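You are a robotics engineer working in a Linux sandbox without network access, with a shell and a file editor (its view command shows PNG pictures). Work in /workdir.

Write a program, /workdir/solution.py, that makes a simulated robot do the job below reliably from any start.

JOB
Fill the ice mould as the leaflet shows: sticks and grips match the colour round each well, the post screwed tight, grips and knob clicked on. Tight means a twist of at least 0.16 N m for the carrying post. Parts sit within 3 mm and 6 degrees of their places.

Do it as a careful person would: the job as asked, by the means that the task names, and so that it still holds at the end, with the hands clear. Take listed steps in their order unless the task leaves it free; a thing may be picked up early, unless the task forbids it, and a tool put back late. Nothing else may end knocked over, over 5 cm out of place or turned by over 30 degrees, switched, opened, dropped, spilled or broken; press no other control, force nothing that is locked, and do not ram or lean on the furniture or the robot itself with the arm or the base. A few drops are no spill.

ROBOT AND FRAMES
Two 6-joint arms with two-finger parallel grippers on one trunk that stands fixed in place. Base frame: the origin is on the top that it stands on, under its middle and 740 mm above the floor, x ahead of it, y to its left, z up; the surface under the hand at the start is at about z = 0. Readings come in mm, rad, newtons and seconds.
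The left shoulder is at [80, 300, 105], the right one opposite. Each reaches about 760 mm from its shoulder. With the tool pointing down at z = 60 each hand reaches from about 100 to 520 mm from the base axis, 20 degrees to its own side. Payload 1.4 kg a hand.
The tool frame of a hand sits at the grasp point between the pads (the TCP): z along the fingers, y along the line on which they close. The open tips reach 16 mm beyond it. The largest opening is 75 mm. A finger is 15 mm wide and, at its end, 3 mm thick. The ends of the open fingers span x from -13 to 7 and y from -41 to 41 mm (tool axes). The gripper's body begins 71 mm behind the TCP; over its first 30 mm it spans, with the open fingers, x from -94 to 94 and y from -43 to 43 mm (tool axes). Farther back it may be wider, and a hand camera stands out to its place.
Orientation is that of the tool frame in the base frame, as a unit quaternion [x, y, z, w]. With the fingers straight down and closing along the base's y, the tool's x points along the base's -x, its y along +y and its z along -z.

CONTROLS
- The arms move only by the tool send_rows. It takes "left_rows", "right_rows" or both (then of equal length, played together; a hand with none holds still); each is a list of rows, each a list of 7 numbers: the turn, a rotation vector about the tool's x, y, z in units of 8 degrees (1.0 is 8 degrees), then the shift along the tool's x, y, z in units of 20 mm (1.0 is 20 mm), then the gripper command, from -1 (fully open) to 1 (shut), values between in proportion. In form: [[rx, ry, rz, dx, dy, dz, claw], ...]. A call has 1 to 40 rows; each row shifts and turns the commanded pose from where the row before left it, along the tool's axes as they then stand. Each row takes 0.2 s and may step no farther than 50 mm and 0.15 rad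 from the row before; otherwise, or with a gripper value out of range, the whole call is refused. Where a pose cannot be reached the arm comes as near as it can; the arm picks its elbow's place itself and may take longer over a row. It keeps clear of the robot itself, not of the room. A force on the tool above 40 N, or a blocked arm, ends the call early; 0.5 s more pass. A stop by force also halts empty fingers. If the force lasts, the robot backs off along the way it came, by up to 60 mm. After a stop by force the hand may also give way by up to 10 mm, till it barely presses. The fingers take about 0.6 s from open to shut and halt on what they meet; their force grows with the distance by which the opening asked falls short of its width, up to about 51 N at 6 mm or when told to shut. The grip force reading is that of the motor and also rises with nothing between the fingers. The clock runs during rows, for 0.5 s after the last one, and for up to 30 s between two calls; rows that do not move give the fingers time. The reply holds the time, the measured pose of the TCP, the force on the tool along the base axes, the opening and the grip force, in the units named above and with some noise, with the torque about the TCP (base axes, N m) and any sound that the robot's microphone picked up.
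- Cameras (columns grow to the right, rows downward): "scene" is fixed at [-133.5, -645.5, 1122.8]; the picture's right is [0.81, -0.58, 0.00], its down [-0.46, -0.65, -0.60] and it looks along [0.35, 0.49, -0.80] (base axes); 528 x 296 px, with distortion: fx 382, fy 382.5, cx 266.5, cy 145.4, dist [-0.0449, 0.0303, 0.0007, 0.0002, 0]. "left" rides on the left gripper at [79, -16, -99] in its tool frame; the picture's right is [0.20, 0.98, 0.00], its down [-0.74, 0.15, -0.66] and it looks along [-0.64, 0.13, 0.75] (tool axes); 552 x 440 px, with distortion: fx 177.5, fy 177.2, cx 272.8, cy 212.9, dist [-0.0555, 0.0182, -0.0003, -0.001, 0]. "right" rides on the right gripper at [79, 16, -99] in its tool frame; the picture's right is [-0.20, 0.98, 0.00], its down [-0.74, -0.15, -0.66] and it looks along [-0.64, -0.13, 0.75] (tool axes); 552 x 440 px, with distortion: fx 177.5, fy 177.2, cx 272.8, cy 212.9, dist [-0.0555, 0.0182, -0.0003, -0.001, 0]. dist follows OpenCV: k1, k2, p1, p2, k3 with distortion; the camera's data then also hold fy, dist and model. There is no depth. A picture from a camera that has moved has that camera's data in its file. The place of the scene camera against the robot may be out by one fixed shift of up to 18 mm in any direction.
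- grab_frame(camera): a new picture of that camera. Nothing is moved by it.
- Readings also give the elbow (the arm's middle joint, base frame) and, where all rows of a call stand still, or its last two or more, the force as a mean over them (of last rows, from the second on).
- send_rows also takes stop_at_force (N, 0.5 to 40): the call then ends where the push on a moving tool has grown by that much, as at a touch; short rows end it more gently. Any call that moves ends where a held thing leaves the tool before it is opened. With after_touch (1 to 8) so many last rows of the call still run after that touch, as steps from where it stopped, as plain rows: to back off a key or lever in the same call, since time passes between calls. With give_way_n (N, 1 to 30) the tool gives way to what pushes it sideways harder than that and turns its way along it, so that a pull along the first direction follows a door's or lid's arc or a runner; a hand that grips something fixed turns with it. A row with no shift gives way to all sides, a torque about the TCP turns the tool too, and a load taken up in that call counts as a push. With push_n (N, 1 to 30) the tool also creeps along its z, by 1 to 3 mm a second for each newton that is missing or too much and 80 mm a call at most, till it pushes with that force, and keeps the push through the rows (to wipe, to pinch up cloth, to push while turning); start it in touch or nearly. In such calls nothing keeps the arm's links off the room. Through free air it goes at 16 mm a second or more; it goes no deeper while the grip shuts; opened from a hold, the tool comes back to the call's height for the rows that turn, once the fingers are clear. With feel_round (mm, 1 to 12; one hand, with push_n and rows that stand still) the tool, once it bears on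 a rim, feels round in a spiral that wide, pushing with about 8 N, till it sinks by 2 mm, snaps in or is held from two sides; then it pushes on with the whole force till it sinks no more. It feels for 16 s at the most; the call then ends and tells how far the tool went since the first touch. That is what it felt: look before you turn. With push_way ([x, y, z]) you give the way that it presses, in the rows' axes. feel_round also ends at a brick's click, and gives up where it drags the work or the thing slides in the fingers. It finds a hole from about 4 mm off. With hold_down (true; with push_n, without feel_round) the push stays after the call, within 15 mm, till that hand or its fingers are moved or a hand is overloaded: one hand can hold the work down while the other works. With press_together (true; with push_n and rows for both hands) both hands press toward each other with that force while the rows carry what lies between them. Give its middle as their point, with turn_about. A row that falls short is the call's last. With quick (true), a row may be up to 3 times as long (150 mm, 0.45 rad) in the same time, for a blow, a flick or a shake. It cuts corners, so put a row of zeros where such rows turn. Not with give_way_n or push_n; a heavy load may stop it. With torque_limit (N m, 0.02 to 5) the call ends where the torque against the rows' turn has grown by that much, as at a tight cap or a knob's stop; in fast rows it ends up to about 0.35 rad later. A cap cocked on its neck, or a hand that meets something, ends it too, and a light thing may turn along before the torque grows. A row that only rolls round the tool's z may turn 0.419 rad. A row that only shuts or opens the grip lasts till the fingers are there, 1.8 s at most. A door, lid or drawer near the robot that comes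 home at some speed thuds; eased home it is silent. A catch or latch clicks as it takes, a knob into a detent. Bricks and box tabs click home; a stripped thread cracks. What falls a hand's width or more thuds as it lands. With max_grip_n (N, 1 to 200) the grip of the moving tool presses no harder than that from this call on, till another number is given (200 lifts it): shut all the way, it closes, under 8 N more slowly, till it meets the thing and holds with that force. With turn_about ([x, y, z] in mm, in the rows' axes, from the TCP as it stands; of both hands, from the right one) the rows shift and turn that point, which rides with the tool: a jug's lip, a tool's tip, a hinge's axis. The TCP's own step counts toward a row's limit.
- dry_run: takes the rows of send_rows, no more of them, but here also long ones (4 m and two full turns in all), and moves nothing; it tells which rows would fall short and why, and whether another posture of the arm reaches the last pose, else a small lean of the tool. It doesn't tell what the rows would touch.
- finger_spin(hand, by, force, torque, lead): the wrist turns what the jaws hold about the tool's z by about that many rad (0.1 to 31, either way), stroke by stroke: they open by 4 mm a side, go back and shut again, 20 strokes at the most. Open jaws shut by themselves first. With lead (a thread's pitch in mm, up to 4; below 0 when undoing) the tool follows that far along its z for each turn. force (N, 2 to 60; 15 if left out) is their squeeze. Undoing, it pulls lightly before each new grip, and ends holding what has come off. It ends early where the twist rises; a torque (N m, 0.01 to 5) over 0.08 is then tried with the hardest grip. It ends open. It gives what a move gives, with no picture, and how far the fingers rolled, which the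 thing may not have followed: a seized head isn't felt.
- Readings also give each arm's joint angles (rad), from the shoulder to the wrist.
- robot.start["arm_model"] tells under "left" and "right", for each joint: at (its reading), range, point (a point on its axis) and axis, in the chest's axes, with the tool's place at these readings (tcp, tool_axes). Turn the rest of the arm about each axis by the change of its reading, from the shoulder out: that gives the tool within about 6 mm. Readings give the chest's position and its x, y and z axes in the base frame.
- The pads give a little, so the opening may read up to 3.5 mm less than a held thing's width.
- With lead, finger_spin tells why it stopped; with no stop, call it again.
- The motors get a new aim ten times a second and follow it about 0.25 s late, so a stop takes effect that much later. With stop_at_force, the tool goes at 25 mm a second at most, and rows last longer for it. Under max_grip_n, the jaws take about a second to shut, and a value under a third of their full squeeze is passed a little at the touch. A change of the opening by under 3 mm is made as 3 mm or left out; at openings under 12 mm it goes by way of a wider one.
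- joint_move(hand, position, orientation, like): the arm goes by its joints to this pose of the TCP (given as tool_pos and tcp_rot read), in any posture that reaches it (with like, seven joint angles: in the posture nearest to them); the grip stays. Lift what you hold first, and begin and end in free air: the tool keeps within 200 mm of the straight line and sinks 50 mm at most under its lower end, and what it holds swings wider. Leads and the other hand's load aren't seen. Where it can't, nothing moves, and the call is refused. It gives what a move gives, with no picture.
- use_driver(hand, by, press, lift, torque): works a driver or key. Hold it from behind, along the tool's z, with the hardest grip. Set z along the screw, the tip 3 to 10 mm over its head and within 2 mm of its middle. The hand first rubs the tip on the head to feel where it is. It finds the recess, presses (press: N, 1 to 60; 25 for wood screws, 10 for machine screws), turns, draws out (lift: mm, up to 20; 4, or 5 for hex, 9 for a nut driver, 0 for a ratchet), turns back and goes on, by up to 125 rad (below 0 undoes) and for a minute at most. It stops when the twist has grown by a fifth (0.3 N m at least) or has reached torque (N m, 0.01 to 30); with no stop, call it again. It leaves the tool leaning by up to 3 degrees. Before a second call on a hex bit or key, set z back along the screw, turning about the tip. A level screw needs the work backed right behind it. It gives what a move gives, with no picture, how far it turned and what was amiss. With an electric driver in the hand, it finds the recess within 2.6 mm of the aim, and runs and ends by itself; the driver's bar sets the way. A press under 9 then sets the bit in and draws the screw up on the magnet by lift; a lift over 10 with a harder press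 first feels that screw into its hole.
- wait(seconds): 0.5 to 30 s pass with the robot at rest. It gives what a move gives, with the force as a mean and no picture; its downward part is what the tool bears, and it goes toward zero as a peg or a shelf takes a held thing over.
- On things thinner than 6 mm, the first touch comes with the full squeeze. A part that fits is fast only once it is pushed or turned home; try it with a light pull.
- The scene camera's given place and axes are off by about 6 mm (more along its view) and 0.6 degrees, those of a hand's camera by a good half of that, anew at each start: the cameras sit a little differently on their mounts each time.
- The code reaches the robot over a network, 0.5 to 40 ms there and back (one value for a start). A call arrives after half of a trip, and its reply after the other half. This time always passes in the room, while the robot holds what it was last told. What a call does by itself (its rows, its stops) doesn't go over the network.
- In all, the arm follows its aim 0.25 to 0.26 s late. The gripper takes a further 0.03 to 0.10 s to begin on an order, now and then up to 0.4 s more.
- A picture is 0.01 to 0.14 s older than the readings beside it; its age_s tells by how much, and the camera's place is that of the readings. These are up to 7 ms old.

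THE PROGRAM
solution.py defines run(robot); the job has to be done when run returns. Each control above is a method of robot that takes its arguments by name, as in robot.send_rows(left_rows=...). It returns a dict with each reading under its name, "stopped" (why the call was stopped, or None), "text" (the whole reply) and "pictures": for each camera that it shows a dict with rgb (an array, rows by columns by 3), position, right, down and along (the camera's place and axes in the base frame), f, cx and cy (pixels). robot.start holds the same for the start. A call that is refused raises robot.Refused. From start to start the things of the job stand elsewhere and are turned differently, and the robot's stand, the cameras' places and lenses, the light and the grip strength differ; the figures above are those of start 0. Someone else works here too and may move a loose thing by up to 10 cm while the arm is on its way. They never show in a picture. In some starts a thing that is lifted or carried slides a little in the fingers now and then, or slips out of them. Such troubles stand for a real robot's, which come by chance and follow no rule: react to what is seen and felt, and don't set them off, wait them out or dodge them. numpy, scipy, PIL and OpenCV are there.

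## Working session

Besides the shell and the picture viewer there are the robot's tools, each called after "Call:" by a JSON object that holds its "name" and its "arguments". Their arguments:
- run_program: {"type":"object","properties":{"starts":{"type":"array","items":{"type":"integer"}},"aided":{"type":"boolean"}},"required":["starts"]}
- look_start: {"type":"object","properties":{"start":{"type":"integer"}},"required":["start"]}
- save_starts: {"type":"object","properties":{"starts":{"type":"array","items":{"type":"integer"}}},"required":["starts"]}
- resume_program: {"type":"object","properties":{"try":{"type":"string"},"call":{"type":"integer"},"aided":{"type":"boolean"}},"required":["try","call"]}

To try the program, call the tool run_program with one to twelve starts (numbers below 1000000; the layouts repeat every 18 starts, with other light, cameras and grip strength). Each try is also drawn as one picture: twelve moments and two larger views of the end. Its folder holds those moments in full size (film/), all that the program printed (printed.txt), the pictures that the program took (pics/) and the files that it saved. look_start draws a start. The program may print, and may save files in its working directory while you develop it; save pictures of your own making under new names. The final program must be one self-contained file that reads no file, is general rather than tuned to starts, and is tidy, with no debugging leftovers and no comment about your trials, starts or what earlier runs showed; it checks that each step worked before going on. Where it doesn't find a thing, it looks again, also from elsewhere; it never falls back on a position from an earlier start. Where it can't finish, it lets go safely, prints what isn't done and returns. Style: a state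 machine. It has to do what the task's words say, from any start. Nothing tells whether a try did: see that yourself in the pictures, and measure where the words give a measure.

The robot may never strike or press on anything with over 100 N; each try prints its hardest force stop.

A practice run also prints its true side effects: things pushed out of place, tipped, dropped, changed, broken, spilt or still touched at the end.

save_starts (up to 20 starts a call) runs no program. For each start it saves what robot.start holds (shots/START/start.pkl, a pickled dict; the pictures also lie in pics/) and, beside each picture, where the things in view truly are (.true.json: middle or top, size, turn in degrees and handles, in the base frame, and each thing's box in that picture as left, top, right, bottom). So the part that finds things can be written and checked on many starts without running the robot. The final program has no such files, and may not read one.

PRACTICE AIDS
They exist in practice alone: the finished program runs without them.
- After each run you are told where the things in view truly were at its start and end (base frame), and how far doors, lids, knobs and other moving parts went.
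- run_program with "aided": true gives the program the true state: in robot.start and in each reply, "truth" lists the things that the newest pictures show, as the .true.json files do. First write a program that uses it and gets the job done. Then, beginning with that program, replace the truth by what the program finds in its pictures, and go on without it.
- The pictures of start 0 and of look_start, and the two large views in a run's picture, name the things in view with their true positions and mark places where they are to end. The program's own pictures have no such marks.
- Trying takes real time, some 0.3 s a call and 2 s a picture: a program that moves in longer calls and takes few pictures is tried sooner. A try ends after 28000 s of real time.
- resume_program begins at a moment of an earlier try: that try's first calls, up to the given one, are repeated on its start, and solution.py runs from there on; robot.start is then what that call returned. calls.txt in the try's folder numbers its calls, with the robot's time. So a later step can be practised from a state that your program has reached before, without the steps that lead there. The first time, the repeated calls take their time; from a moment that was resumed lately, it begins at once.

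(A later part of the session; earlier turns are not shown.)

```bash
cd /workdir && cat src/d_hand.py src/e_arm.py
```

```text
# ---------------------------------------------------------------- the hand's own shape (tool frame)

FULL_GAP = 75.0
PAD = np.array([-1.0, 0.0, 10.0])


def finger_corners(gap, sign):
    """Corners of a finger and of the slide that carries it."""
    finger = [[7, 0, 16], [7, 2.5, 16], [-6, 0, 16], [7, 0, -58], [7, 24, -50], [-72, 0, -58], [-72, 4, -58], [-50, 0, -35]]
    slide = [[x, y, z] for x in (8, -80) for y in (-40, 26) for z in (-57, -72)]
    return [(np.array(corners, float) + [0, gap / 2, 0]) * [1, sign, 1] for corners in (finger, slide)]


def hand_mask(view, mount):
    """Zero where the hand covers the picture."""
    free = np.ones(view.rgb.shape[:2], np.uint8)
    body = np.array([[x, y, z] for x in (10, -90) for y in (-46, 46) for z in (-70, -170)], float)
    for corners in [*finger_corners(view.gap, 1), *finger_corners(view.gap, -1), body]:
        cv2.fillConvexPoly(free, cv2.convexHull(np.round(view.pixels(corners, mount)).astype(np.int32)), 0)
    return cv2.erode(free, np.ones((5, 5)), borderValue=0).astype(np.float32)


def fit_fingers(views, mount):
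    """The camera's place on the hand (shift, turn) from the fingers' outlines, and its information matrix."""
    lines = [((6.8, 18.8, -40), (6.8, 7.8, -13.8), 1, 14), ((6.8, 6.5, -9.1), (6.8, 2.8, 11.5), 1, 10),
             ((-49.5, 1.9, -35), (-13.6, -0.5, 4.4), -1, 18), ((6, 1.4, 16), (6, 1.6, 16), 0, 1)]
    points, tangents, outward = [], [], []
    for sign in (1, -1):
        for start, end, side, count in lines:
            line = (np.linspace(start, end, count) + [0, FULL_GAP / 2, 0]) * [1, sign, 1]
            points += list(line)
            tangents += [unit(np.subtract(end, start) * [1, sign, 1])] * count
            outward += [[0, side * sign, side == 0]] * count
    points, tangents, outward = np.array(points), np.array(tangents), np.array(outward, float)
    grey = np.mean([view.rgb.mean(2) for view in views], 0)
    view, total, prior = views[0], np.zeros(6), np.diag(1 / np.array([4, 4, 4, 0.004, 0.004, 0.004]))
    for reach in (12, 9, 6, 4, 3, 2):
        at, normals = view.across(points, tangents, outward, remount(mount, total))
        offsets, steps = view.profiles(grey, at, normals, reach)
        errors, height = peaks(offsets, -steps)
        slopes = np.stack([((view.pixels(points, remount(mount, total + 1e-4 * e)) - at) * normals).sum(1) / 1e-4
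                           for e in np.eye(6)], 1)
        step, information = robust_step(slopes, errors, (height > 15) / 0.6 ** 2, prior, -total, reach / 3)
        total += step
    return total, information


def remount(mount, error):
    return Pose(mount.p + error[:3], rot(error[3:]) @ mount.R)


@lru_cache
def hand_points(side, gap):
    """Points all over the hand's surface, camera included."""
    points = []
    for sign in (1, -1):
        for z in np.linspace(16, -58, 11):
            thick, back = np.interp(z, [-58, -50, -12, 16], [24, 23, 7, 2.5]), max(-6 - 0.88 * (16 - z), -75)
            points += [[7 + u * (back - 7), sign * (gap / 2 + thick * (1 - u) + 2.5 * u), z]
                       for u in np.linspace(0, 1, int((7 - back) / 10) + 2)]
            points += [[x, sign * gap / 2, z] for x in (7, back)]
        points += [[x, sign * y, -58] for x in np.linspace(-80, 7, 8) for y in (0, gap / 4, gap / 2, gap / 2 + 24)]
    points += [[x, y, z] for x in np.linspace(-90, 10, 9) for y in np.linspace(-43, 43, 7) for z in (-71, -86, -101)
               if z == -71 or x in (-90, 10) or abs(y) == 43]
    points += [[-44 + 33 * np.cos(a), 33 * np.sin(a), z] for z in range(-115, -200, -20) for a in np.arange(12) * np.pi / 6]
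    points += [[x, -SIDE[side] * 0.19 * x + y, -112] for x in np.linspace(15, 80, 6) for y in (-9, 9)]
    around = unit(np.array([d for d in np.ndindex(3, 3, 3) if d != (1, 1, 1)]) - 1.0)
    return np.vstack([points, [93, -SIDE[side] * 18, -110] + 19 * around])

# ---------------------------------------------------------------- arms

FRICTION = np.array([0.007, 0.027, 0.022, 0.025, 0.020, 0.015])        # a joint trails its command by this much
BACKLASH = np.array([0.0034, 0.0012, 0.0005, 0.0006, 0.0028, 0.0014])  # and its link trails the motor by this much
RUN_UP = 0.018                                                         # shorter steps stick and slip
STIFFNESS = np.array([80.0, 80, 80, 10, 10, 10]) * 1000                # N mm for each rad
FULL_GRIP = 200


def as_row(step):
    return [*(np.degrees(rotvec(step.R)) / 8).tolist(), *(step.p / 20).tolist()]


class Arm:
    """One arm. Poses are true ones: the motors' readings corrected by a calibration."""

    def __init__(self, robot, side):
        self.robot, self.side, self.foot = robot, side, np.array([60.0, 300.0 * SIDE[side], 0.0])
        self.offsets, self.backlash, self.play = np.zeros(6), BACKLASH.copy(), np.zeros(6)
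        self.base = Pose(np.zeros(3), np.eye(3))
        self.lag = {1: FRICTION.copy(), -1: FRICTION.copy()}
        self.opening, self.load, self.astray, self.sounds = FULL_GAP, None, False, ""
        self.read(robot.start)
        self.command = forward(side, self.q)
        self.first_view = self.view = View(robot.start["pictures"][side])
        self.mount = self.given_mount = self.command.inverse() @ self.view.pose

    def read(self, reply):
        side = self.side
        q = np.delete(np.array(reply[side + "_joint angles"], float), 2)
        tool = forward(side, q).p
        slopes = jacobian(side, q, tool)[:3]
        self.q = q + slopes.T @ np.linalg.solve(slopes @ slopes.T + 200 ** 2 * np.eye(3), reply[side + "_tool_pos"] - tool)
        self.gap = reply[side + "_finger_gap"]
        self.force, self.torque = np.array(reply[side + "_contact_force"]), np.array(reply[side + "_torque"])
        self.sounds += str(reply.get("heard") or "")

    def at(self):
        """Where the links are, in terms of motor angles without backlash."""
        return self.q - self.backlash * self.play

    def pose(self, q=None):
        return self.base @ forward(self.side, (self.at() if q is None else q) + self.offsets)

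    def joints(self, pose):
        q = inverse(self.side, self.base.inverse() @ pose)
        return None if q is None else q - self.offsets

    def bearing(self, point):
        return np.arctan2(point[1] - self.foot[1], point[0] - self.foot[0])

    def shape(self):
        """Points all over the hand and its load, in the tool's frame."""
        hand = hand_points(self.side, max(self.gap, self.opening))
        return np.vstack([hand, self.load.surface()]) if self.load else hand

    def look(self):
        view = self.view = View(self.robot.grab_frame(camera=self.side)["pictures"][self.side])
        view.q, view.play, view.gap = self.q, self.play, self.gap
        view.pose = self.pose() @ self.mount
        view.free *= hand_mask(view, self.mount)
        return view

    def send(self, commands):
        """Plays joint commands, one a row."""
        rows, pose, q = [], self.command, inverse(self.side, self.command)
        for goal in commands:
            goal = np.clip(goal, JOINT_MIN - [0, 0, 0.06, 0, 0, 0], JOINT_MAX - 0.003)
            whole = pose.inverse() @ forward(self.side, goal)
            pieces = int(max(norm(whole.p) / 46, norm(rotvec(whole.R)) / 0.14)) + 1
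            for piece in range(1, pieces + 1):
                after = forward(self.side, q + (goal - q) * piece / pieces)
                rows.append(as_row(pose.inverse() @ after))
                pose = after
            q = goal
        self.astray = True
        for first in range(0, len(rows), 40):
            self.play_rows(rows[first:first + 40])
        self.command, self.astray = pose, False

    def play_rows(self, rows, **options):
        claw = float(1 - 2 * self.opening / FULL_GAP)
        reply = self.robot.send_rows(**{self.side + "_rows": [[*row, claw] for row in rows]}, **options)
        self.read(reply)
        if reply["stopped"] or "short by" in reply["text"]:
            self.astray = True
            raise Trouble("the %s arm was held up: %s" % (self.side, reply["stopped"] or "out of reach"))

    def allows(self, pose):
        """Whether the robot lets the hand come down to a pose, as it keeps a wide berth of its own body."""
        hand = pose(hand_points(self.side, FULL_GAP))
        foot = min((self.foot, self.foot * [1, -1, 1]), key=lambda foot: norm(foot - pose.p))
        if norm((hand - foot)[:, :2]).min() > 95:
            return True
        outward, rows, before = unit((pose.p - foot) * [1, 1, 0]), [], self.command
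        for shift in (70 * outward + 80 * UP, 45 * UP - 8 * outward, -4 * UP - 8 * outward):
            after = forward(self.side, self.joints(pose)).shifted(shift)
            rows.append([*as_row(before.inverse() @ after), -0.3])
            before = after
        return not re.search(r"fall short: row [\d, ]*[23]", self.robot.dry_run(**{self.side + "_rows": rows})["text"])

    def ways(self, path):
        """Which way each joint has to be urged at each point of a path."""
        path = np.vstack([self.at(), path])
        ways = np.zeros((len(path) - 1, 6), int)
        for j in range(6):
            at, way = path[0, j], 0
            for k in range(1, len(path)):
                ahead = path[k:, j] - at
                far = np.flatnonzero(abs(ahead) > 0.0015)
                if len(far) and ahead[0] * ahead[far[0]] >= 0:
                    way = int(np.sign(ahead[far[0]]))
                if way * ahead[0] > 0:
                    at = path[k, j]
                ways[k - 1, j] = way
        return ways

    def lead(self, q, force):
        """How far the joints' commands have to run ahead for the tool to push upward with a force."""
        return force * jacobian(self.side, q, forward(self.side, q).p)[2] / STIFFNESS

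    def follow(self, path, free=True):
        """Moves through joint positions, one a row, leading each joint by its friction and backlash.

        A move through free air also updates what is known of the friction."""
        path, start = np.array(path), self.q
        ways = self.ways(path)
        motors = path + self.backlash * np.where(ways == 0, self.play, ways)
        commands = motors + np.where(ways > 0, self.lag[1], np.where(ways < 0, -self.lag[-1], (self.lag[1] - self.lag[-1]) / 2))
        if self.load:
            commands += [self.lead(q, WEIGHTS.get(self.load.kind, 0.0)) for q in path]
        self.send([*commands, commands[-1]])
        if free and abs(motors[-1] - self.q).max() > 0.08:
            self.astray = True
            raise Trouble("the %s arm didn't get to its place" % self.side)
        trail, play = np.vstack([start, motors]), self.play.copy()
        for j, way in enumerate(ways[-1]):
            other = np.flatnonzero(ways[:, j] == -way) if way else []
            turn = other[-1] + 1 if len(other) else 0
            run = self.q[j] - trail[turn, j]
            play[j] = np.clip((-way if turn else play[j]) + run / self.backlash[j], -1, 1)
            if free and min(way * run, way * (motors[-1, j] - trail[turn, j])) > 0.012:
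                lag = self.lag[way][j] + 0.35 * np.clip(way * (motors[-1, j] - self.q[j]), -0.01, 0.01)
                self.lag[way][j] = np.clip(lag, FRICTION[j] - 0.02, FRICTION[j] + 0.02)
        self.play = play

    def line(self, start, end, step=8.0):
        """Joint positions along a straight line between two poses."""
        count = int(max(norm(end.p - start.p), 280 * norm(rotvec(end.R @ start.R.T))) / step) + 1
        path = [self.joints(start.toward(end, share)) for share in np.arange(1, count + 1) / count]
        if min(map(joint_room, path)) < -0.01:
            raise Trouble("a pose is out of the %s arm's reach" % self.side)
        return path

    def paced(self, corners, speed=36.0, finish=3.0):
        """A joint position for each row along a joint path, easing off at both ends."""
        corners = np.vstack([self.at(), corners])
        tips = np.array([forward(self.side, q).p for q in corners])
        lengths = np.maximum(norm(np.diff(tips, axis=0)), 280 * abs(np.diff(corners, axis=0)).max(1)) + 1e-3
        marks = np.r_[0, np.cumsum(lengths)]
        left, size, stops = marks[-1], finish, []
        while left > 0.3 * size or not stops:
            stops.append(left)
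            left -= size
            size = min(speed, size * 1.8, max(0.6 * left, min(speed, 12.0)))
        return np.stack([np.interp(stops[::-1], marks, corners[:, j]) for j in range(6)], 1)

    def move(self, *poses, speed=36.0, finish=3.0, free=True):
        poses = [self.pose(), *poses]
        self.follow(self.paced([q for a, b in zip(poses, poses[1:]) for q in self.line(a, b)], speed, finish), free)

    def rise(self, height):
        """Goes straight up by this much, or as far as the arm can."""
        pose, path = self.pose(), []
        for lift in np.linspace(0, height, int(height / 6) + 2)[1:]:
            q = self.joints(pose.shifted(lift * UP))
            if joint_room(q) < min(0.03, joint_room(self.at())):
                break
            path.append(q)
        if path:
            self.follow(self.paced(path, finish=10.0), free=False)

    def run_up(self, pose, point):
        """Joint positions a little above a pose, from which every joint has a fair step to make."""
        goal = self.joints(pose)
        steps = np.maximum(abs(self.line(pose, pose.shifted(8 * UP))[-1] - goal), RUN_UP)
        steps = steps * (2 * np.array(list(np.ndindex(*[2] * 6))) - 1)
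        astray = sum(norm(steps @ jacobian(self.side, goal, p)[:3].T - 8 * UP) for p in (pose.p, pose(point)))
        return goal + steps[astray.argmin()]

    def arrive(self, pose, point):
        """Comes down to a pose so that a point of the tool is right over its place."""
        goal, above = self.line(pose, pose)[-1], self.run_up(pose, point)
        self.follow([*self.paced([*self.line(self.pose(), self.pose(above))[:-1], above], finish=12.0), above, goal])

    def press(self, q, forces):
        """Pushes straight down from joint positions with these forces, one a row."""
        leads = [self.lead(q, -force) for force in forces]
        self.send([q + lead + FRICTION * np.tanh(lead / 0.01) for lead in [*leads, leads[-1]]])

    def jaws(self, opening, force=FULL_GRIP):
        self.opening = opening
        self.play_rows([[0.0] * 6], max_grip_n=force)

    def holds(self):
        return self.load is not None and abs(self.gap - self.load.gripped_width()) < 6

    def resync(self):
        """At the start and after a stop the robot's commanded pose is unknown; a move by the joints sets it anew."""
        here = forward(self.side, self.q)
        self.astray = True
        self.read(self.robot.joint_move(hand=self.side, position=here.p.tolist(), like=np.insert(self.q, 2, 0).tolist(),
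                                        orientation=Rotation.from_matrix(here.R).as_quat().tolist()))
        self.command, self.astray = here, False

    def calibrate(self, sightings, fingers):
        """Fits joint offsets, backlash, the base's tilt and the camera's mount to pictures of the block.

        sightings holds (view, the camera's pose in the block's frame). Gives the block and the worst misfit."""
        mount_error, information = fingers
        mount_root = np.linalg.cholesky(np.linalg.inv(np.linalg.inv(information) + np.diag([0.3] * 3 + [1e-6] * 3))).T
        first = Block.at(self.pose(sightings[0][0].q) @ self.mount @ sightings[0][1].inverse())
        guess = np.r_[np.zeros(6), BACKLASH, 0, -0.008, 0, mount_error, first.centre[:2], first.turn]
        spread = np.r_[1e-4, [0.05] * 5, [0.0008] * 6, 0.01, 0.01, 4]

        def unpack(x):
            self.offsets, self.backlash = x[:6], np.maximum(x[6:12], 3e-4)
            self.base = Pose([0, 0, x[14]], np.eye(3)).turned([x[12], x[13], 0], self.foot)
            self.mount = remount(self.given_mount, x[15:21])
            return Block(*x[21:])

        def misfit(x):
            frame, errors = unpack(x).frame(), [(x - guess)[:15] / spread, mount_root @ (x - guess)[15:21]]
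            for view, camera in sightings:
                seen = self.pose(view.q - x[6:12] * view.play) @ self.mount @ camera.inverse()
                errors += [(seen.p - frame.p) / 0.35, rotvec(seen.R @ frame.R.T) / 0.0013]
            return np.concatenate(errors)

        fit = least_squares(misfit, guess, x_scale=np.r_[spread, [1] * 3, [0.004] * 3, 5, 5, 0.02], loss="soft_l1", f_scale=2.5)
        return unpack(fit.x), 0.35 * norm(fit.fun[21:].reshape(-1, 6)[:, :3]).max()
```

```bash
cd /workdir && cat src/f_plan.py src/g_table.py
```

```text
# ---------------------------------------------------------------- keeping clear

TRANSIT_MARGINS = ((22.0, 60), (17.0, 120), (12.0, 200), (8.0, 300))   # each with the number of waypoints to be tried


class Obstacles:
    """Upright cylinders (x, y, radius, top) on the table."""

    def __init__(self, cylinders):
        self.cylinders = np.array(cylinders, float)

    def clearance(self, points):
        low, high = points.min(0), points.max(0)
        x, y, radius, top = self.cylinders.T
        reach = radius + 30
        x, y, radius, top = self.cylinders[(x > low[0] - reach) & (x < high[0] + reach) & (y > low[1] - reach)
                                           & (y < high[1] + reach) & (top > low[2] - 30)].T
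        aside, above = np.sqrt((points[:, :1] - x) ** 2 + (points[:, 1:2] - y) ** 2) - radius, points[:, 2:] - top
        apart = np.where((aside > 0) & (above > 0), np.sqrt(aside ** 2 + above ** 2), np.maximum(aside, above))
        return min(apart.min(initial=30.0), low[2] - TRAY_TOP)


def wall(point, heading, top):
    """A cylinder so wide that it fills all that lies beyond a point."""
    return [*(point[:2] + 1e5 * level(heading)[:2]), 1e5, top]


def route(arm, goal, obstacles):
    """Corners of a short joint path to the goal along which the hand and its load keep clear."""
    shape, ends = arm.shape(), np.array([arm.at(), goal])
    end_poses = [arm.pose(q) for q in ends]
    end_room = [obstacles.clearance(pose(shape)) for pose in end_poses]
    scale, random = np.array([400.0, 400, 350, 220, 200, 130]), np.random.default_rng(0)
    raised = [arm.joints(pose.shifted(lift * UP)) for pose in end_poses for lift in (20, 45, 75, 110)]

    def free(q):
        pose = arm.pose(q)
        near_ends = [room - 1.5 + margin / 160 * max(norm(pose.p - end.p) - 25, 0) for room, end in zip(end_room, end_poses)]
        return obstacles.clearance(pose(shape)) >= min(margin, *near_ends)

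    def open_between(a, b):
        count = int(norm((b - a) * scale) / 9) + 1
        return all(free(a + (b - a) * ((k * 0.618 + 0.5) % 1)) for k in range(count + count // 2))

    for margin, count in TRANSIT_MARGINS:
        if open_between(*ends):
            return [goal]
        nodes = [*ends, *(q for q in raised if joint_room(q) > 0.05)]
        for _ in range(30 * count):
            if len(nodes) == count:
                break
            q = ends[0] + np.clip(random.uniform(-0.3, 1.3), 0, 1) * (ends[1] - ends[0])
            q = q + random.normal(size=6) * random.uniform(10, 50 + count / 5) / scale
            if joint_room(q) > 0.07 and free(q):
                nodes.append(q)
        nodes, checked = np.array(nodes), set()
        cost = norm((nodes[:, None] - nodes) * scale) + 40
        for _ in range(3 * count):
            length, before = dijkstra(cost, indices=0, return_predecessors=True)
            if length[1] > 1e5:
                break
            path = [1]
            while path[-1]:
                path.append(before[path[-1]])
            for a, b in zip(path, path[1:]):
                if (a, b) not in checked and not open_between(nodes[a], nodes[b]):
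                    cost[a, b] = cost[b, a] = 1e6
                    break
                checked.add((a, b))
            else:
                return list(nodes[path[-2::-1]])
    raise Trouble("no clear way for the %s arm" % arm.side)


# ---------------------------------------------------------------- choosing poses

BEST_STANCE = 19.0


def upright(load, foot, heading):
    """The tool pose that stands its load upright on a point."""
    across = unit(np.array([0.0, 1.0, 0.0]) - load.axis[1] * load.axis)
    R = rot_z(heading) @ np.array([np.cross(across, load.axis), across, load.axis])
    return Pose(foot - R @ load.foot, R)


def held(part, lean):
    """The part in the frame of a tool that has taken it with this lean."""
    axis = attitude(0.0, lean).T @ UP
    return Part(part.kind, part.colour, PAD - HANDLING[part.kind].grasp * axis, axis)


def best_stance(arm, load, foot, rise, obstacles, pressing=False):
    """The merit of the best heading at which the hand can stand a load on a point from above, and that heading."""
    hand, best = hand_points(arm.side, HANDLING[load.kind].opening), (-np.inf, None)
    for turn in sorted(np.arange(-2.3, 2.31, 0.115), key=abs):
        if best[0] >= BEST_STANCE - 1.2 * abs(turn):
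            break
        heading = arm.bearing(foot) + turn
        pose = upright(load, foot, heading)
        q = arm.joints(pose)
        if joint_room(q) < 0.035:
            continue
        lead = arm.lead(q, -30.0) if pressing else np.zeros(6)
        room = min(joint_room(q), joint_room(q + lead), joint_room(arm.joints(pose.shifted(rise * UP))))
        merit = 24 * min(room, 0.25) + 150 * min(room - 0.09, 0) - 1.2 * abs(turn) - 10 * norm(lead[3:])
        if room >= 0.035 and merit + 13 > best[0]:
            clearance = obstacles.clearance(pose(hand))
            merit += min(clearance, 13) + 2 * min(clearance - 6, 0)
            if clearance > 1.5 and merit > best[0] and arm.allows(pose):
                best = (merit, heading)
    return best


def widest_sweep(arm, post, obstacles):
    """How the arm can turn the post farthest in one stroke: the angle, the post in the tool's frame, the headings."""
    hand, best = hand_points(arm.side, HANDLING["post"].opening), (0.0, None, None)
    for lean in np.arange(0.1, 0.9, 0.07):
        load, run = held(post, lean), []
        for heading in arm.bearing(post.foot) + np.arange(2.4, -2.5, -0.1):
            pose = upright(load, post.foot, heading)
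            fits = joint_room(arm.joints(pose)) > 0.08 and obstacles.clearance(pose(hand)) > 12
            run = run + [heading] if fits else []
            if len(run) > 5 and run[0] - run[-1] > best[0] + 0.05:
                if joint_room(arm.joints(upright(load, post.foot + (HOVER + 5) * UP, np.mean(run)))) > 0.07:
                    best = (run[0] - run[-1], load, run)
    return best


def viewpoint(arm, focus, spread, earlier, obstacles, random):
    """Joint positions from which the camera shows most of the table round a point, apart from the earlier views."""
    x, y = np.meshgrid(np.arange(110, 540, 30.0), np.arange(-600, 560, 30.0))
    cells = np.stack([x, y, np.full_like(x, TRAY_TOP)], -1).reshape(-1, 3)
    wanted = np.exp(-(norm(cells - focus) / spread) ** 2 / 2)
    for view in earlier:
        wanted *= 1 - 0.7 * shown_well(view, cells, view.pose)
    shape, best = arm.shape(), (0.0, None)
    for _ in range(400):
        place = random.uniform([150, focus[1] - 1.5 * spread, 110], [440, focus[1] + 1.5 * spread, 250])
        pose = Pose(place, attitude(arm.bearing(place) + random.uniform(-1.0, 1.0), random.uniform(0.0, 0.5)))
        q, camera = arm.joints(pose), pose @ arm.mount
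        if joint_room(q) < 0.12:
            continue
        gain = wanted @ shown_well(arm.view, cells, camera) / (1 + 0.08 * norm(q - arm.at()))
        gain *= np.prod([1 - np.exp(-(norm(camera.p - view.pose.p) / 60) ** 2) for view in earlier])
        if gain > best[0] and obstacles.clearance(pose(shape)) > 26:
            best = (gain, q)
    if best[1] is None:
        raise Trouble("the %s arm has no place to look from" % arm.side)
    return best[1]


def shown_well(view, cells, camera):
    """From 0 to 1, how well a camera at this pose shows things that stand on the cells."""
    toward = camera.p - cells
    aside = 14 * unit(np.cross(UP, toward))
    inside = [view.sees(view.pixels(cells + height * UP + s * aside, camera)) for height in (10, 55, 105) for s in (1, -1)]
    return np.mean(inside, 0) ** 3 * (toward[:, 2] > 0.66 * norm(toward)) * np.minimum(240 / norm(toward), 1)


def calibration_poses(arm, block, done, count, obstacles, random):
    """Joint positions, as unlike each other and the done ones as can be, from which the rings are in view."""
    shape, found = arm.shape(), []
    rings = np.vstack([block.well(np.arange(6)) + aside for aside in 22 * level(np.arange(4) * np.pi / 2)])
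    for _ in range(6000):
        pose = Pose(block.centre + random.uniform([-130, -130, 50], [70, 130, 170]),
                    attitude(arm.bearing(block.centre) + random.uniform(-1.1, 1.1), random.uniform(0, 0.65)))
        camera = pose @ arm.mount
        toward = camera.p - block.centre
        if norm(toward) > 260 or toward[2] < 0.6 * norm(toward) or joint_room(arm.joints(pose)) < 0.1:
            continue
        if arm.view.sees(arm.view.pixels(rings, camera)).mean() > 0.9 and obstacles.clearance(pose(shape)) > 26:
            found.append(arm.joints(pose))
        if len(found) == 200:
            break
    if len(found) < count:
        raise Trouble("the %s arm can't get the block in view" % arm.side)
    found, chosen = np.array(found), [arm.at(), *done]
    for _ in range(count):
        chosen.append(found[norm((found[:, None] - np.array(chosen)) * [1, 2, 2, 1.5, 1.5, 0.7]).min(1).argmax()])
    chosen, tour = chosen[-count:], [arm.at()]
    while chosen:
        tour.append(chosen.pop(int(np.argmin([norm(q - tour[-1]) for q in chosen]))))
    return tour[1:]


# ---------------------------------------------------------------- what is where

Site = namedtuple("Site", "kind well")   # the well is None for the block's middle
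POST = Site("post", None)
SITES = [POST, *(Site(kind, k) for kind in ("tube", "stick", "grip") for k in range(6)), Site("knob", None)]
TRAY_SIDE = {"post": "right", "tube": "left", "stick": "left", "grip": "right", "knob": "right"}
PARKED = {side: Pose([210, 470 * s, 220], attitude(0.85 * s, 0.3)) for side, s in SIDE.items()}


def in_block(site, height):
    """A point on a site's axis, in the block's frame."""
    return height * UP + (0 if site.well is None else WELL_CIRCLE * level(site.well * np.pi / 3))


class Table:
    """What is known of the things on the table."""

    def __init__(self):
        self.block, self.votes = None, np.zeros((6, 3))
        self.loose, self.vacated, self.seen, self.filled = [], [], [], []

    def colour(self, site):
        return COLOURS[self.votes[site.well].argmax()] if site.kind in ("stick", "grip") else None

    def seated(self, site):
        """The part that belongs on a site, in the block's frame."""
        return Part(site.kind, self.colour(site), in_block(site, HANDLING[site.kind].seat))

    def solids(self, without=None):
        return [*(part for part in self.loose if part is not without),
                *(self.seated(site).moved(self.block.frame()) for site in self.filled)]

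    def next_sites(self):
        """The empty sites of the first step that isn't finished."""
        empty = [site for site in SITES if site not in self.filled]
        return [site for site in empty if site.kind == empty[0].kind]

    def missing(self, load=None):
        """How many parts of each kind and colour are needed but not found."""
        needed = Counter((site.kind, self.colour(site)) for site in SITES if site not in self.filled)
        return needed - Counter((part.kind, part.colour) for part in [*self.loose, load] if part)

    def obstacles(self, arm, without=None, site=None):
        """All that an arm has to keep clear of; with a site, apart from what lies right under the fingers there."""
        other = -SIDE[arm.side]
        unseen = max([TRAY_TOP + SHAPES[kind][-1][2] for kind, _ in self.missing(arm.load)], default=0)
        cylinders = [[*arm.foot[:2], 60, 115], [*arm.foot[:2], 38, 180], [60, 300 * other, 70, 500], [210, 470 * other, 140, 500],
                     [0, 0, 60, 600], wall(np.zeros(2), np.pi, 600)]   # the robot itself and its camera's pole
        if self.block is None:
            return Obstacles([*cylinders, wall(np.zeros(2), 0.0, unseen)])
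        centre = self.block.centre
        spread = np.array([centre + BLOCK_RADIUS * level(heading) for heading in (0.0, np.pi / 2, -np.pi / 2)]
                          + [foot + [15, 0, 0] for foot in self.seen])
        low, high = spread.min(0), spread.max(0)
        cylinders += [wall(high + 25, 0.0, 60), wall(high + 60, 0.0, 600)]
        cylinders += [wall(high + 70, np.pi / 2, 100), wall(low - 70, -np.pi / 2, 100)]
        cylinders += [wall(centre + 125 * level(heading), heading, unseen) for heading in np.pi / 2 * np.arange(1, 4)]
        cylinders += [[*centre[:2], BLOCK_RADIUS + 1, BLOCK_TOP - (12 if site else 0)], [*centre[:2], 5, BLOCK_TOP + 15]]
        for part in self.solids(without):
            if not site or norm((part.foot - self.block.frame()(in_block(site, 0)))[:2]) > 5:
                cylinders += part.cylinders()
        return Obstacles(cylinders)

    def find_block(self, view):
        """The block's frame from a search of the whole picture, with the wells numbered as before; or None."""
        seated = [self.seated(site) for site in self.filled]
        frame = find_block(view, seated, self.block.turn if self.block else 0.0)
        if frame is None:
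            return None
        votes = ring_colours(view, frame, [part.moved(frame) for part in seated])
        steps = max((0, 1, -1), key=lambda k: (np.roll(votes, -k, 0) * self.votes).sum())
        return frame @ Pose(np.zeros(3), rot_z(steps * np.pi / 3))

    def refit(self, view, part, aside=4.0, reaches=(7, 5, 3, 2)):
        return Fit(view, part, standing(aside, 1.0), self.solids(part), COLLAR.get(part.kind, -1), reaches)

    def drop_gone(self, view, parts):
        """Forgets those of the parts that the picture shows to be no longer in their places, and gives them."""
        fits = [(part, self.refit(view, part)) for part in parts if steep(view, part.foot)]
        gone = [part for part, fit in fits if fit.shown > 0.7 and fit.agreed < 0.3]
        self.loose = [part for part in self.loose if part not in gone]
        return gone

    def search(self, views, kinds):
        for (kind, colour), count in sorted(self.missing().items(), key=lambda item: item[0][1] is None):
            if kind in kinds:
                found = search_parts(views, kind, colour, count, self.solids(), self.block)
                self.loose += found
                self.seen += [part.foot for part in found]

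    def take(self, part):
        self.loose.remove(part)
        if part.kind not in COLLAR:
            self.vacated.append(part.foot)

    def free_spots(self):
        """Flat places on the trays where something has stood."""
        return [spot for spot in self.vacated if all(norm((spot - part.foot)[:2]) > part.radius + 28 for part in self.loose)]


# ---------------------------------------------------------------- choosing the next move

# A part is taken by an arm with the tool at a pose, and brought to a site or else stood on a spot of a tray.
Move = namedtuple("Move", "merit side part grasp site spot", defaults=(None,) * 5)
NO_MOVE = Move(-np.inf)
GOOD_MOVE, FAIR_MOVE = 11.0, 0.0
LEANS = np.arange(-0.32, 0.85, 0.07)


def placing_stance(table, arm, load, site, spot):
    if site is None:
        return best_stance(arm, load, spot, HOVER, table.obstacles(arm))
    handling = HANDLING[site.kind]
    foot = table.block.frame()(in_block(site, handling.release))
    return best_stance(arm, load, foot, max(handling.entry + 20 - handling.release, HOVER), table.obstacles(arm, site=site),
                       pressing=site.kind in ("grip", "knob"))


def best_move(table, arm, parts, site, spot, liked_lean):
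    """The best way for one arm to bring one of the parts to a site or spot; nearer parts are tried first."""
    best, placing = NO_MOVE, {}
    for part in sorted(parts, key=lambda part: norm(part.foot - arm.foot)):
        obstacles = table.obstacles(arm, without=part)
        for lean in sorted(LEANS, key=lambda lean: abs(lean - liked_lean)):
            load, cost = held(part, lean), 8 * abs(lean - liked_lean)
            if best.merit > BEST_STANCE - 2 - cost:
                break
            if lean not in placing:
                placing[lean] = placing_stance(table, arm, load, site, spot)[0]
            if placing[lean] - cost > best.merit:
                merit, heading = best_stance(arm, load, part.foot, HOVER, obstacles)
                if min(merit, placing[lean]) - cost > best.merit:
                    best = Move(min(merit, placing[lean]) - cost, arm.side, part, upright(load, part.foot, heading), site, spot)
        if best.merit >= min(GOOD_MOVE, max(placing.values()) - 3):
            break
    return best


def next_move(table, arms, liked_lean):
    """Fills the farthest empty site first; where no arm reaches both part and site, one hands it on to the other."""
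    sites = table.next_sites()
    near = arms[TRAY_SIDE[sites[0].kind]]
    far = arms[OTHER[near.side]]
    site = max(sites, key=lambda site: norm(table.block.frame()(in_block(site, 0)) - near.foot))
    parts = [part for part in table.loose if (part.kind, part.colour) == (site.kind, table.colour(site))]
    best = best_move(table, near, parts, site, None, liked_lean)
    if best.merit < GOOD_MOVE - 4:
        best = max(best, best_move(table, far, parts, site, None, liked_lean), key=lambda move: move.merit)
    if best.merit >= FAIR_MOVE:
        return best
    for giver, taker in ((near, near), (near, far), (far, near)):
        for spot in sorted(table.free_spots(), key=lambda spot: max(norm(spot - giver.foot), norm(spot - taker.foot)))[:3]:
            if best_move(table, taker, [Part(site.kind, table.colour(site), spot)], site, None, liked_lean).merit > FAIR_MOVE + 2:
                relay = best_move(table, giver, parts, None, spot, liked_lean)
                if relay.merit > FAIR_MOVE:
                    return relay
    if best.side is None:
        raise Trouble("no arm can bring the %s to its place" % table.seated(site))
    return best
```

```bash
cd /workdir && cat src/t_task.py
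```

```text
# ---------------------------------------------------------------- the job

SIGHTINGS = 8             # pictures of the block that calibrate an arm
CLUTCH_GRIP = 12          # N: slips on the post before its thread can come to harm
TIGHT_TWIST = 0.25        # N m beyond the joints' friction; 0.16 are asked for
CLICK_FORCES = (20, 27, 33, 39)
NUDGES = [np.zeros(3), np.zeros(3), *(1.5 * level(np.arange(5) * 2.5))]
MOST_TROUBLES = 25


class State(Enum):
    START = auto()
    CHOOSE = auto()
    CALIBRATE = auto()
    LINK = auto()
    LOCATE = auto()
    SURVEY = auto()
    PICK = auto()
    CARRY = auto()
    ALIGN = auto()
    LOWER = auto()
    CLICK = auto()
    RELEASE = auto()
    CHECK = auto()
    SET_DOWN = auto()
    SCREW = auto()
    RECOVER = auto()
    FINISH = auto()


class Job:
    """The state machine: each state is a method that gives the next state."""

    def __init__(self, robot):
        self.robot, self.table, self.random = robot, Table(), np.random.default_rng(0)
        self.arms = {side: Arm(robot, side) for side in SIDE}
        self.arm, self.blocks, self.linked, self.tight = self.arms["left"], {}, False, False
        self.move, self.heading, self.frame, self.attempts = NO_MOVE, 0.0, None, 0
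        self.block_lost, self.lost_at, self.searches = False, None, 0
        self.troubles, self.unclicked = 0, []

    def run(self, state=State.START):
        while state:
            try:
                state = getattr(self, state.name.lower())()
            except (Trouble, self.robot.Refused) as trouble:
                print("%s: %s" % (state.name, trouble))
                self.troubles += 1
                state = State.RECOVER if self.troubles < MOST_TROUBLES else State.FINISH

    # ---- helpers

    def travel(self, goal):
        """Moves the working arm round all obstacles to a pose or to joint positions."""
        arm = self.arm
        goal = arm.line(goal, goal)[-1] if isinstance(goal, Pose) else goal
        arm.follow(arm.paced(route(arm, goal, self.table.obstacles(arm))))

    def use(self, side):
        """Parks the working arm if the other one is to work."""
        if side != self.arm.side:
            self.travel(PARKED[self.arm.side])
            self.arm = self.arms[side]
        return self.arm

    def look_round(self, focus, spread, earlier):
        self.travel(viewpoint(self.arm, focus, spread, earlier, self.table.obstacles(self.arm), self.random))
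        return self.arm.look()

    def sight_load(self, view):
        arm = self.arm
        if not arm.holds():
            raise Trouble("the %s has left the fingers" % arm.load)
        load = fit_load(view, arm.pose(), arm.load)
        if load is None:
            raise Trouble("the %s can't be made out in the hand" % arm.load)
        arm.load = load

    def sight(self):
        """Finds the held part and the block in a new picture."""
        arm, table = self.arm, self.table
        view, solids = arm.look(), table.solids()
        if arm.load:
            self.sight_load(view)
            solids.append(arm.load.moved(arm.pose()))
        self.frame = fit_rings(view, table.block, solids, 3.0, 0.008)
        if self.frame is None:
            self.block_lost = True
            raise Trouble("the block isn't where it was")
        table.block = Block.at(self.frame)
        return view

    def aim(self, height):
        """The tool pose that holds the load at this height over its site."""
        foot = self.frame(in_block(self.move.site, height) + NUDGES[self.attempts % len(NUDGES)])
        return upright(self.arm.load, foot, self.heading)

    def load_offset(self):
        """Where the load's foot is against its site, at the height of the block's top."""
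        return self.frame.inverse()(self.arm.pose()(self.arm.load.foot)) - in_block(self.move.site, 0)

    def try_again(self, why):
        self.attempts += 1
        self.arm.rise(HANDLING[self.arm.load.kind].entry + 14 - self.load_offset()[2])
        if self.attempts % len(NUDGES) == 0:
            raise Trouble("the %s %s" % (self.arm.load, why))
        return State.ALIGN

    def swing(self, load, foot, heading, free=True):
        """Turns the hand about the upright through a point, to a heading."""
        headings = np.linspace(self.heading, heading, int(abs(heading - self.heading) / 0.13) + 2)[1:]
        path = [self.arm.joints(upright(load, foot, heading)) for heading in headings]
        if min(map(joint_room, path)) < 0:
            raise Trouble("the %s arm can't turn so far" % self.arm.side)
        self.arm.follow(path, free)
        self.heading = heading

    # ---- states

    def start(self):
        for side, arm in self.arms.items():
            arm.move(Pose(arm.pose().p + 40 * UP, attitude(0.0, 0.25)), Pose([340, 310 * SIDE[side], 200], attitude(0.0, 0.43)),
                     *([PARKED[side]] if arm is not self.arm else []), free=False)
            arm.resync()
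        return State.CHOOSE

    def choose(self):
        table = self.table
        if self.block_lost:
            return State.LOCATE
        if self.arm.load:
            return State.CARRY
        for side in SIDE:
            if side not in self.blocks:
                self.use(side)
                return State.CALIBRATE
            if len(self.blocks) == 2 and not self.linked:
                return State.LINK
            if any(TRAY_SIDE[kind] == side for kind, _ in table.missing()) and (self.linked or self.searches < 2):
                return State.SURVEY
        if POST in table.filled and not self.tight:
            return State.SCREW
        if not table.next_sites():
            return State.FINISH
        self.move, self.attempts = next_move(table, self.arms, (0.38, 0.24, 0.52)[self.troubles % 3]), 0
        self.use(self.move.side)
        return State.PICK

    def calibrate(self):
        """Looks at the block from many poses, which shows how the arm and its camera truly stand."""
        arm, table, s = self.arm, self.table, SIDE[self.arm.side]
        self.travel(Pose([290, 150 * s - 50, 190], attitude(-0.8 * s, 0.35)))
        views, sightings, tour = [arm.first_view], [], []
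        for _ in range(3 * SIGHTINGS):
            view = arm.look()
            views.append(view)
            frame = fit_rings(view, table.block, [], 10, 0.04, (10, 7, 4, 2.5, 2)) if sightings else None
            if frame is None:
                frame, sightings, tour = table.find_block(view), [], []
            if frame is None:
                self.travel(viewpoint(arm, np.array([330, -30, 0]), 150, views[1:], table.obstacles(arm), self.random))
                continue
            table.votes += ring_colours(view, frame, [])
            sightings.append((view, frame.inverse() @ view.pose))
            fingers = fit_fingers(views, arm.given_mount)
            table.block, misfit = arm.calibrate(sightings, fingers)
            while misfit > 1.5 and len(sightings) > 2:   # the block has been moved since the first of them
                del sightings[0]
                table.block, misfit = arm.calibrate(sightings, fingers)
            if len(sightings) == SIGHTINGS:
                self.blocks[arm.side] = table.block
                return State.CHOOSE
            tour = tour or calibration_poses(arm, table.block, [view.q for view, _ in sightings], SIGHTINGS - len(sightings),
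                                             table.obstacles(arm), self.random)
            self.travel(tour.pop(0))
        raise Trouble("the block can't be found")

    def link(self):
        """Shifts the right arm's frame onto the left one's, so that both see the block in one place."""
        left, right = self.blocks["left"], self.blocks["right"]
        if norm(left.centre - right.centre) > 30:
            self.use("left")
            self.locate()
            left = self.table.block
        self.arms["right"].base = left.frame() @ right.frame().inverse() @ self.arms["right"].base
        self.table.block, self.linked = left, True
        return State.CHOOSE

    def locate(self):
        """Finds the block after it has been moved."""
        table, views = self.table, []
        for count in range(5):
            views.append(self.look_round(table.block.centre, 70 + 20 * count, views))
            frame = table.find_block(views[-1])
            if frame is not None:
                table.block, self.block_lost = Block.at(frame), False
                return State.CHOOSE
        raise Trouble("the block can't be found")

    def survey(self):
        """Looks for the missing parts: where one was lost, else on their tray's side and then on the other side."""
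        table, views = self.table, []
        side = min(TRAY_SIDE[kind] for kind, _ in table.missing())
        kinds = [kind for kind in TRAY_SIDE if TRAY_SIDE[kind] == side]
        if self.lost_at is not None:
            side, focus, spread = self.arm.side, self.lost_at * [1, 1, 0], 80
        else:
            side = OTHER[side] if self.linked and self.searches % 3 == 2 else side
            focus, spread = table.block.centre + [-10, 260 * SIDE[side], 0], 120
        self.lost_at, self.searches = None, self.searches + 1
        self.use(side)
        for count in range(5):
            views.append(self.look_round(focus, spread * 1.2 ** count, views))
            table.drop_gone(views[-1], table.loose)
            if count:
                table.search(views, kinds)
                if not any(kind in kinds for kind, _ in table.missing()):
                    self.searches = 0
                    return State.CHOOSE
        raise Trouble("not found: " + ", ".join(str(Part(*which, np.zeros(3))) for which in table.missing()))

    def pick(self):
        arm, table, part, grasp = self.arm, self.table, self.move.part, self.move.grasp
        arm.opening = HANDLING[part.kind].opening
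        self.travel(grasp.shifted(HOVER * UP))
        view = arm.look()
        fit = table.refit(view, part)
        gone = table.drop_gone(view, [other for other in table.loose if 0 < norm(other.foot - part.foot) < 150])
        if fit.agreed < 0.45:
            table.loose.remove(part)
            gone.append(part)
        if gone:
            self.lost_at = gone[-1].foot
            raise Trouble("the %s isn't where it was" % gone[-1])
        for _ in range(3):
            grasp, part.foot = grasp.shifted(fit.part.foot - part.foot), fit.part.foot
            arm.move(grasp.shifted(18 * UP), grasp)
            fit = table.refit(arm.look(), part, 2.0, (5, 3, 2))
            if norm((arm.pose()(PAD) - grasp(PAD) - (fit.part.foot - part.foot)) * [0.8, 0.8, 1]) < 3.2:
                break
        table.take(part)
        arm.jaws(0)
        arm.load = fit.part.moved(arm.pose().inverse())
        arm.load.foot[1] -= (arm.load.foot + HANDLING[part.kind].grasp * arm.load.axis)[1]   # the jaws centre it
        if not arm.holds():
            raise Trouble("the fingers missed the %s" % part)
        arm.rise(HOVER)
        self.sight_load(arm.look())
        return State.CARRY

    def carry(self):
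        arm, table, site = self.arm, self.table, self.move.site
        _, self.heading = placing_stance(table, arm, arm.load, site, self.move.spot)
        if site is None or self.heading is None:
            return State.SET_DOWN
        self.travel(upright(arm.load, table.block.frame()(in_block(site, HANDLING[site.kind].entry + 20)), self.heading))
        return State.ALIGN

    def align(self):
        """Brings the load's foot just over its site, by eye."""
        arm = self.arm
        for count in range(6):
            before = arm.load
            self.sight()
            if norm(arm.load.foot - before.foot) > 4:   # it has slid, so the hand may need another heading
                return State.CARRY
            goal = self.aim(HANDLING[arm.load.kind].entry + 6)
            if count and norm((arm.pose()(arm.load.foot) - goal(arm.load.foot))[:2]) < 1.1 + 0.2 * count:
                return State.LOWER
            arm.arrive(goal, arm.load.foot)
        raise Trouble("the %s can't be brought over its place" % arm.load)

    def lower(self):
        arm, kind = self.arm, self.arm.load.kind
        handling = HANDLING[kind]
        if kind == "stick":   # a long way down: first only a little, lest it be pressed hard on the rim
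            arm.move(self.aim(handling.inside - 6), speed=10, finish=6, free=False)
            if self.load_offset()[2] > handling.inside:
                return self.try_again("doesn't go in")
        arm.move(self.aim(handling.release), speed=10, finish=5, free=False)
        if kind == "post":   # a turn lets it slide down the stud
            foot = self.frame(in_block(POST, -2))
            turned = max(self.heading + np.array([-0.9, 0.9, -0.5, 0.5]), key=lambda heading: min(
                0.1, joint_room(arm.joints(upright(arm.load, foot + 45 * UP, heading))),
                joint_room(arm.joints(upright(arm.load, foot, heading)))))
            self.swing(arm.load, foot, turned, free=False)
        if kind not in ("tube", "stick"):
            self.sight()
        offset = self.load_offset()
        if offset[2] > handling.inside or norm(offset[:2]) > 8:
            return self.try_again("doesn't go on")
        return State.CLICK if kind in ("grip", "knob") else State.RELEASE

    def click(self):
        """Pushes the load home, harder and harder till it is heard to snap."""
        arm, q, pushed = self.arm, self.arm.at(), 0
        arm.sounds = ""
        for force in CLICK_FORCES:
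            arm.press(q, np.linspace(pushed, force, int((force - pushed) / 6) + 2)[1:])
            pushed, clicked = force, "snap" in arm.sounds or "click" in arm.sounds
            if clicked or norm(arm.force) > 31:
                break
        arm.press(q, [pushed / 2, 0])
        if not clicked and self.attempts < 4:
            return self.try_again("doesn't click")
        if not clicked:
            self.unclicked.append(self.move.site)
        return State.RELEASE

    def release(self):
        arm = self.arm
        arm.load = None
        self.table.filled.append(self.move.site)
        arm.jaws(HANDLING[self.move.site.kind].opening)
        arm.rise(HOVER + 5)
        return State.CHECK

    def check(self):
        """Makes sure that the part has stayed in its place."""
        table, site = self.table, self.move.site
        view, part = self.sight(), table.seated(site)
        part = part.moved(self.frame)
        others = [other for other in table.solids() if norm((other.foot - part.foot)[:2]) > 5]
        fit = Fit(view, part, standing(1.5, 3.0), others, HIDDEN.get(site.kind, -1))
        if fit.shown > 0.3 and fit.agreed < 0.2:
            table.filled.remove(site)
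            self.lost_at = fit.part.foot
            raise Trouble("the %s isn't in its place" % part)
        return State.CHOOSE

    def set_down(self):
        """Stands the load on a free spot of a tray, to be taken again."""
        arm, table, load = self.arm, self.table, self.arm.load
        spots = [self.move.spot] if self.move.site is None else [*table.free_spots(), self.move.part.foot]
        (_, heading), spot = max(((placing_stance(table, arm, load, None, spot), spot) for spot in spots),
                                 key=lambda choice: choice[0][0])
        if heading is None:
            raise Trouble("there is no place to put the %s down" % load)
        pose = upright(load, spot, heading)
        self.travel(pose.shifted(30 * UP))
        self.sight_load(arm.look())
        pose = upright(arm.load, spot, heading)
        arm.move(pose.shifted(14 * UP), pose.shifted(-4 * UP), speed=12, free=False)
        table.loose.append(Part(load.kind, load.colour, [*arm.pose()(arm.load.foot)[:2], spot[2]]))
        arm.load = None
        arm.jaws(HANDLING[load.kind].opening)
        arm.rise(HOVER + 5)
        return State.CHOOSE

    def screw(self):
        """Runs the post down stroke by stroke with a grip that slips when it is home, then tightens it."""
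        table, opening = self.table, HANDLING["post"].opening
        post = Part("post", None, table.block.centre + 2 * UP)
        sweeps = {side: widest_sweep(arm, post, table.obstacles(arm, site=POST)) for side, arm in self.arms.items()}
        side = max(sweeps, key=lambda side: sweeps[side][0] * (1.15 if side == self.arm.side else 1))
        sweep, load, headings = sweeps[side]
        if not sweep:
            raise Trouble("no arm can turn the post")
        arm, middle = self.use(side), np.mean(headings)
        arm.opening, self.heading = opening, middle
        self.travel(upright(load, post.foot + (HOVER + 5) * UP, middle))
        self.sight()
        foot = self.frame(2 * UP)
        arm.move(upright(load, foot + 30 * UP, middle), upright(load, foot, middle))
        self.swing(load, foot, middle - 0.2)
        friction, turned = arm.torque[2], 0.0
        while not self.tight:
            if turned > 50:
                raise Trouble("the post doesn't get tight")
            self.swing(load, foot, headings[0])
            arm.jaws(0, CLUTCH_GRIP)
            if abs(arm.gap - post.gripped_width()) > 6:
                raise Trouble("the fingers missed the post")
            self.swing(load, foot - 4 * UP, headings[-1], free=False)
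            turned, home = turned + sweep, arm.torque[2] - friction > 0.1
            arm.jaws(opening)
            if home or turned > 32:
                self.tight = self.tighten(load, foot, middle)
        self.swing(load, foot, middle)
        arm.rise(HOVER + 5)
        return State.CHOOSE

    def tighten(self, load, foot, middle):
        """Turns the post on in small steps with the full grip; tells whether the twist has come up."""
        arm = self.arm
        self.swing(load, foot, middle + 0.35)
        self.swing(load, foot, middle + 0.2)
        friction, twist = arm.torque[2], 0.0
        arm.jaws(0)
        while twist < TIGHT_TWIST and self.heading > middle - 0.25:
            self.swing(load, foot - 5 * UP, self.heading - 0.03, free=False)
            twist = arm.torque[2] - friction
        arm.jaws(HANDLING["post"].opening)
        return twist >= TIGHT_TWIST

    def recover(self):
        """Gets the hand free and up after any trouble."""
        arm = self.arm
        if arm.load and not arm.holds():
            self.lost_at, arm.load = arm.pose().p, None
        if not arm.load and arm.opening == 0 and arm.gap > 5:
            arm.jaws(min(arm.gap + 16, FULL_GAP))
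        astray = arm.astray
        if astray:
            arm.command = forward(arm.side, arm.q)
        arm.rise(45)
        if astray:
            arm.resync()
        if not arm.load and arm.opening == 0:
            arm.jaws(40)
        return State.CHOOSE

    def finish(self):
        """Lets go of everything, takes the hands away, and tells what isn't done."""
        for step in (self.let_go, lambda: self.travel(PARKED[self.arm.side])):
            try:
                step()
            except (Trouble, self.robot.Refused) as trouble:
                print("FINISH: %s" % trouble)
        undone = ["the %s isn't on" % self.table.seated(site) for site in SITES if site not in self.table.filled]
        undone += ["the %s wasn't heard to click" % self.table.seated(site) for site in self.unclicked]
        undone += [] if self.tight else ["the post isn't tight"]
        print("Not done: " + "; ".join(undone) if undone else "The mould is filled.")

    def let_go(self):
        if self.arm.astray or self.arm.opening == 0:
            self.recover()
        if self.arm.load:
            self.set_down()


def run(robot):
    Job(robot).run()
```

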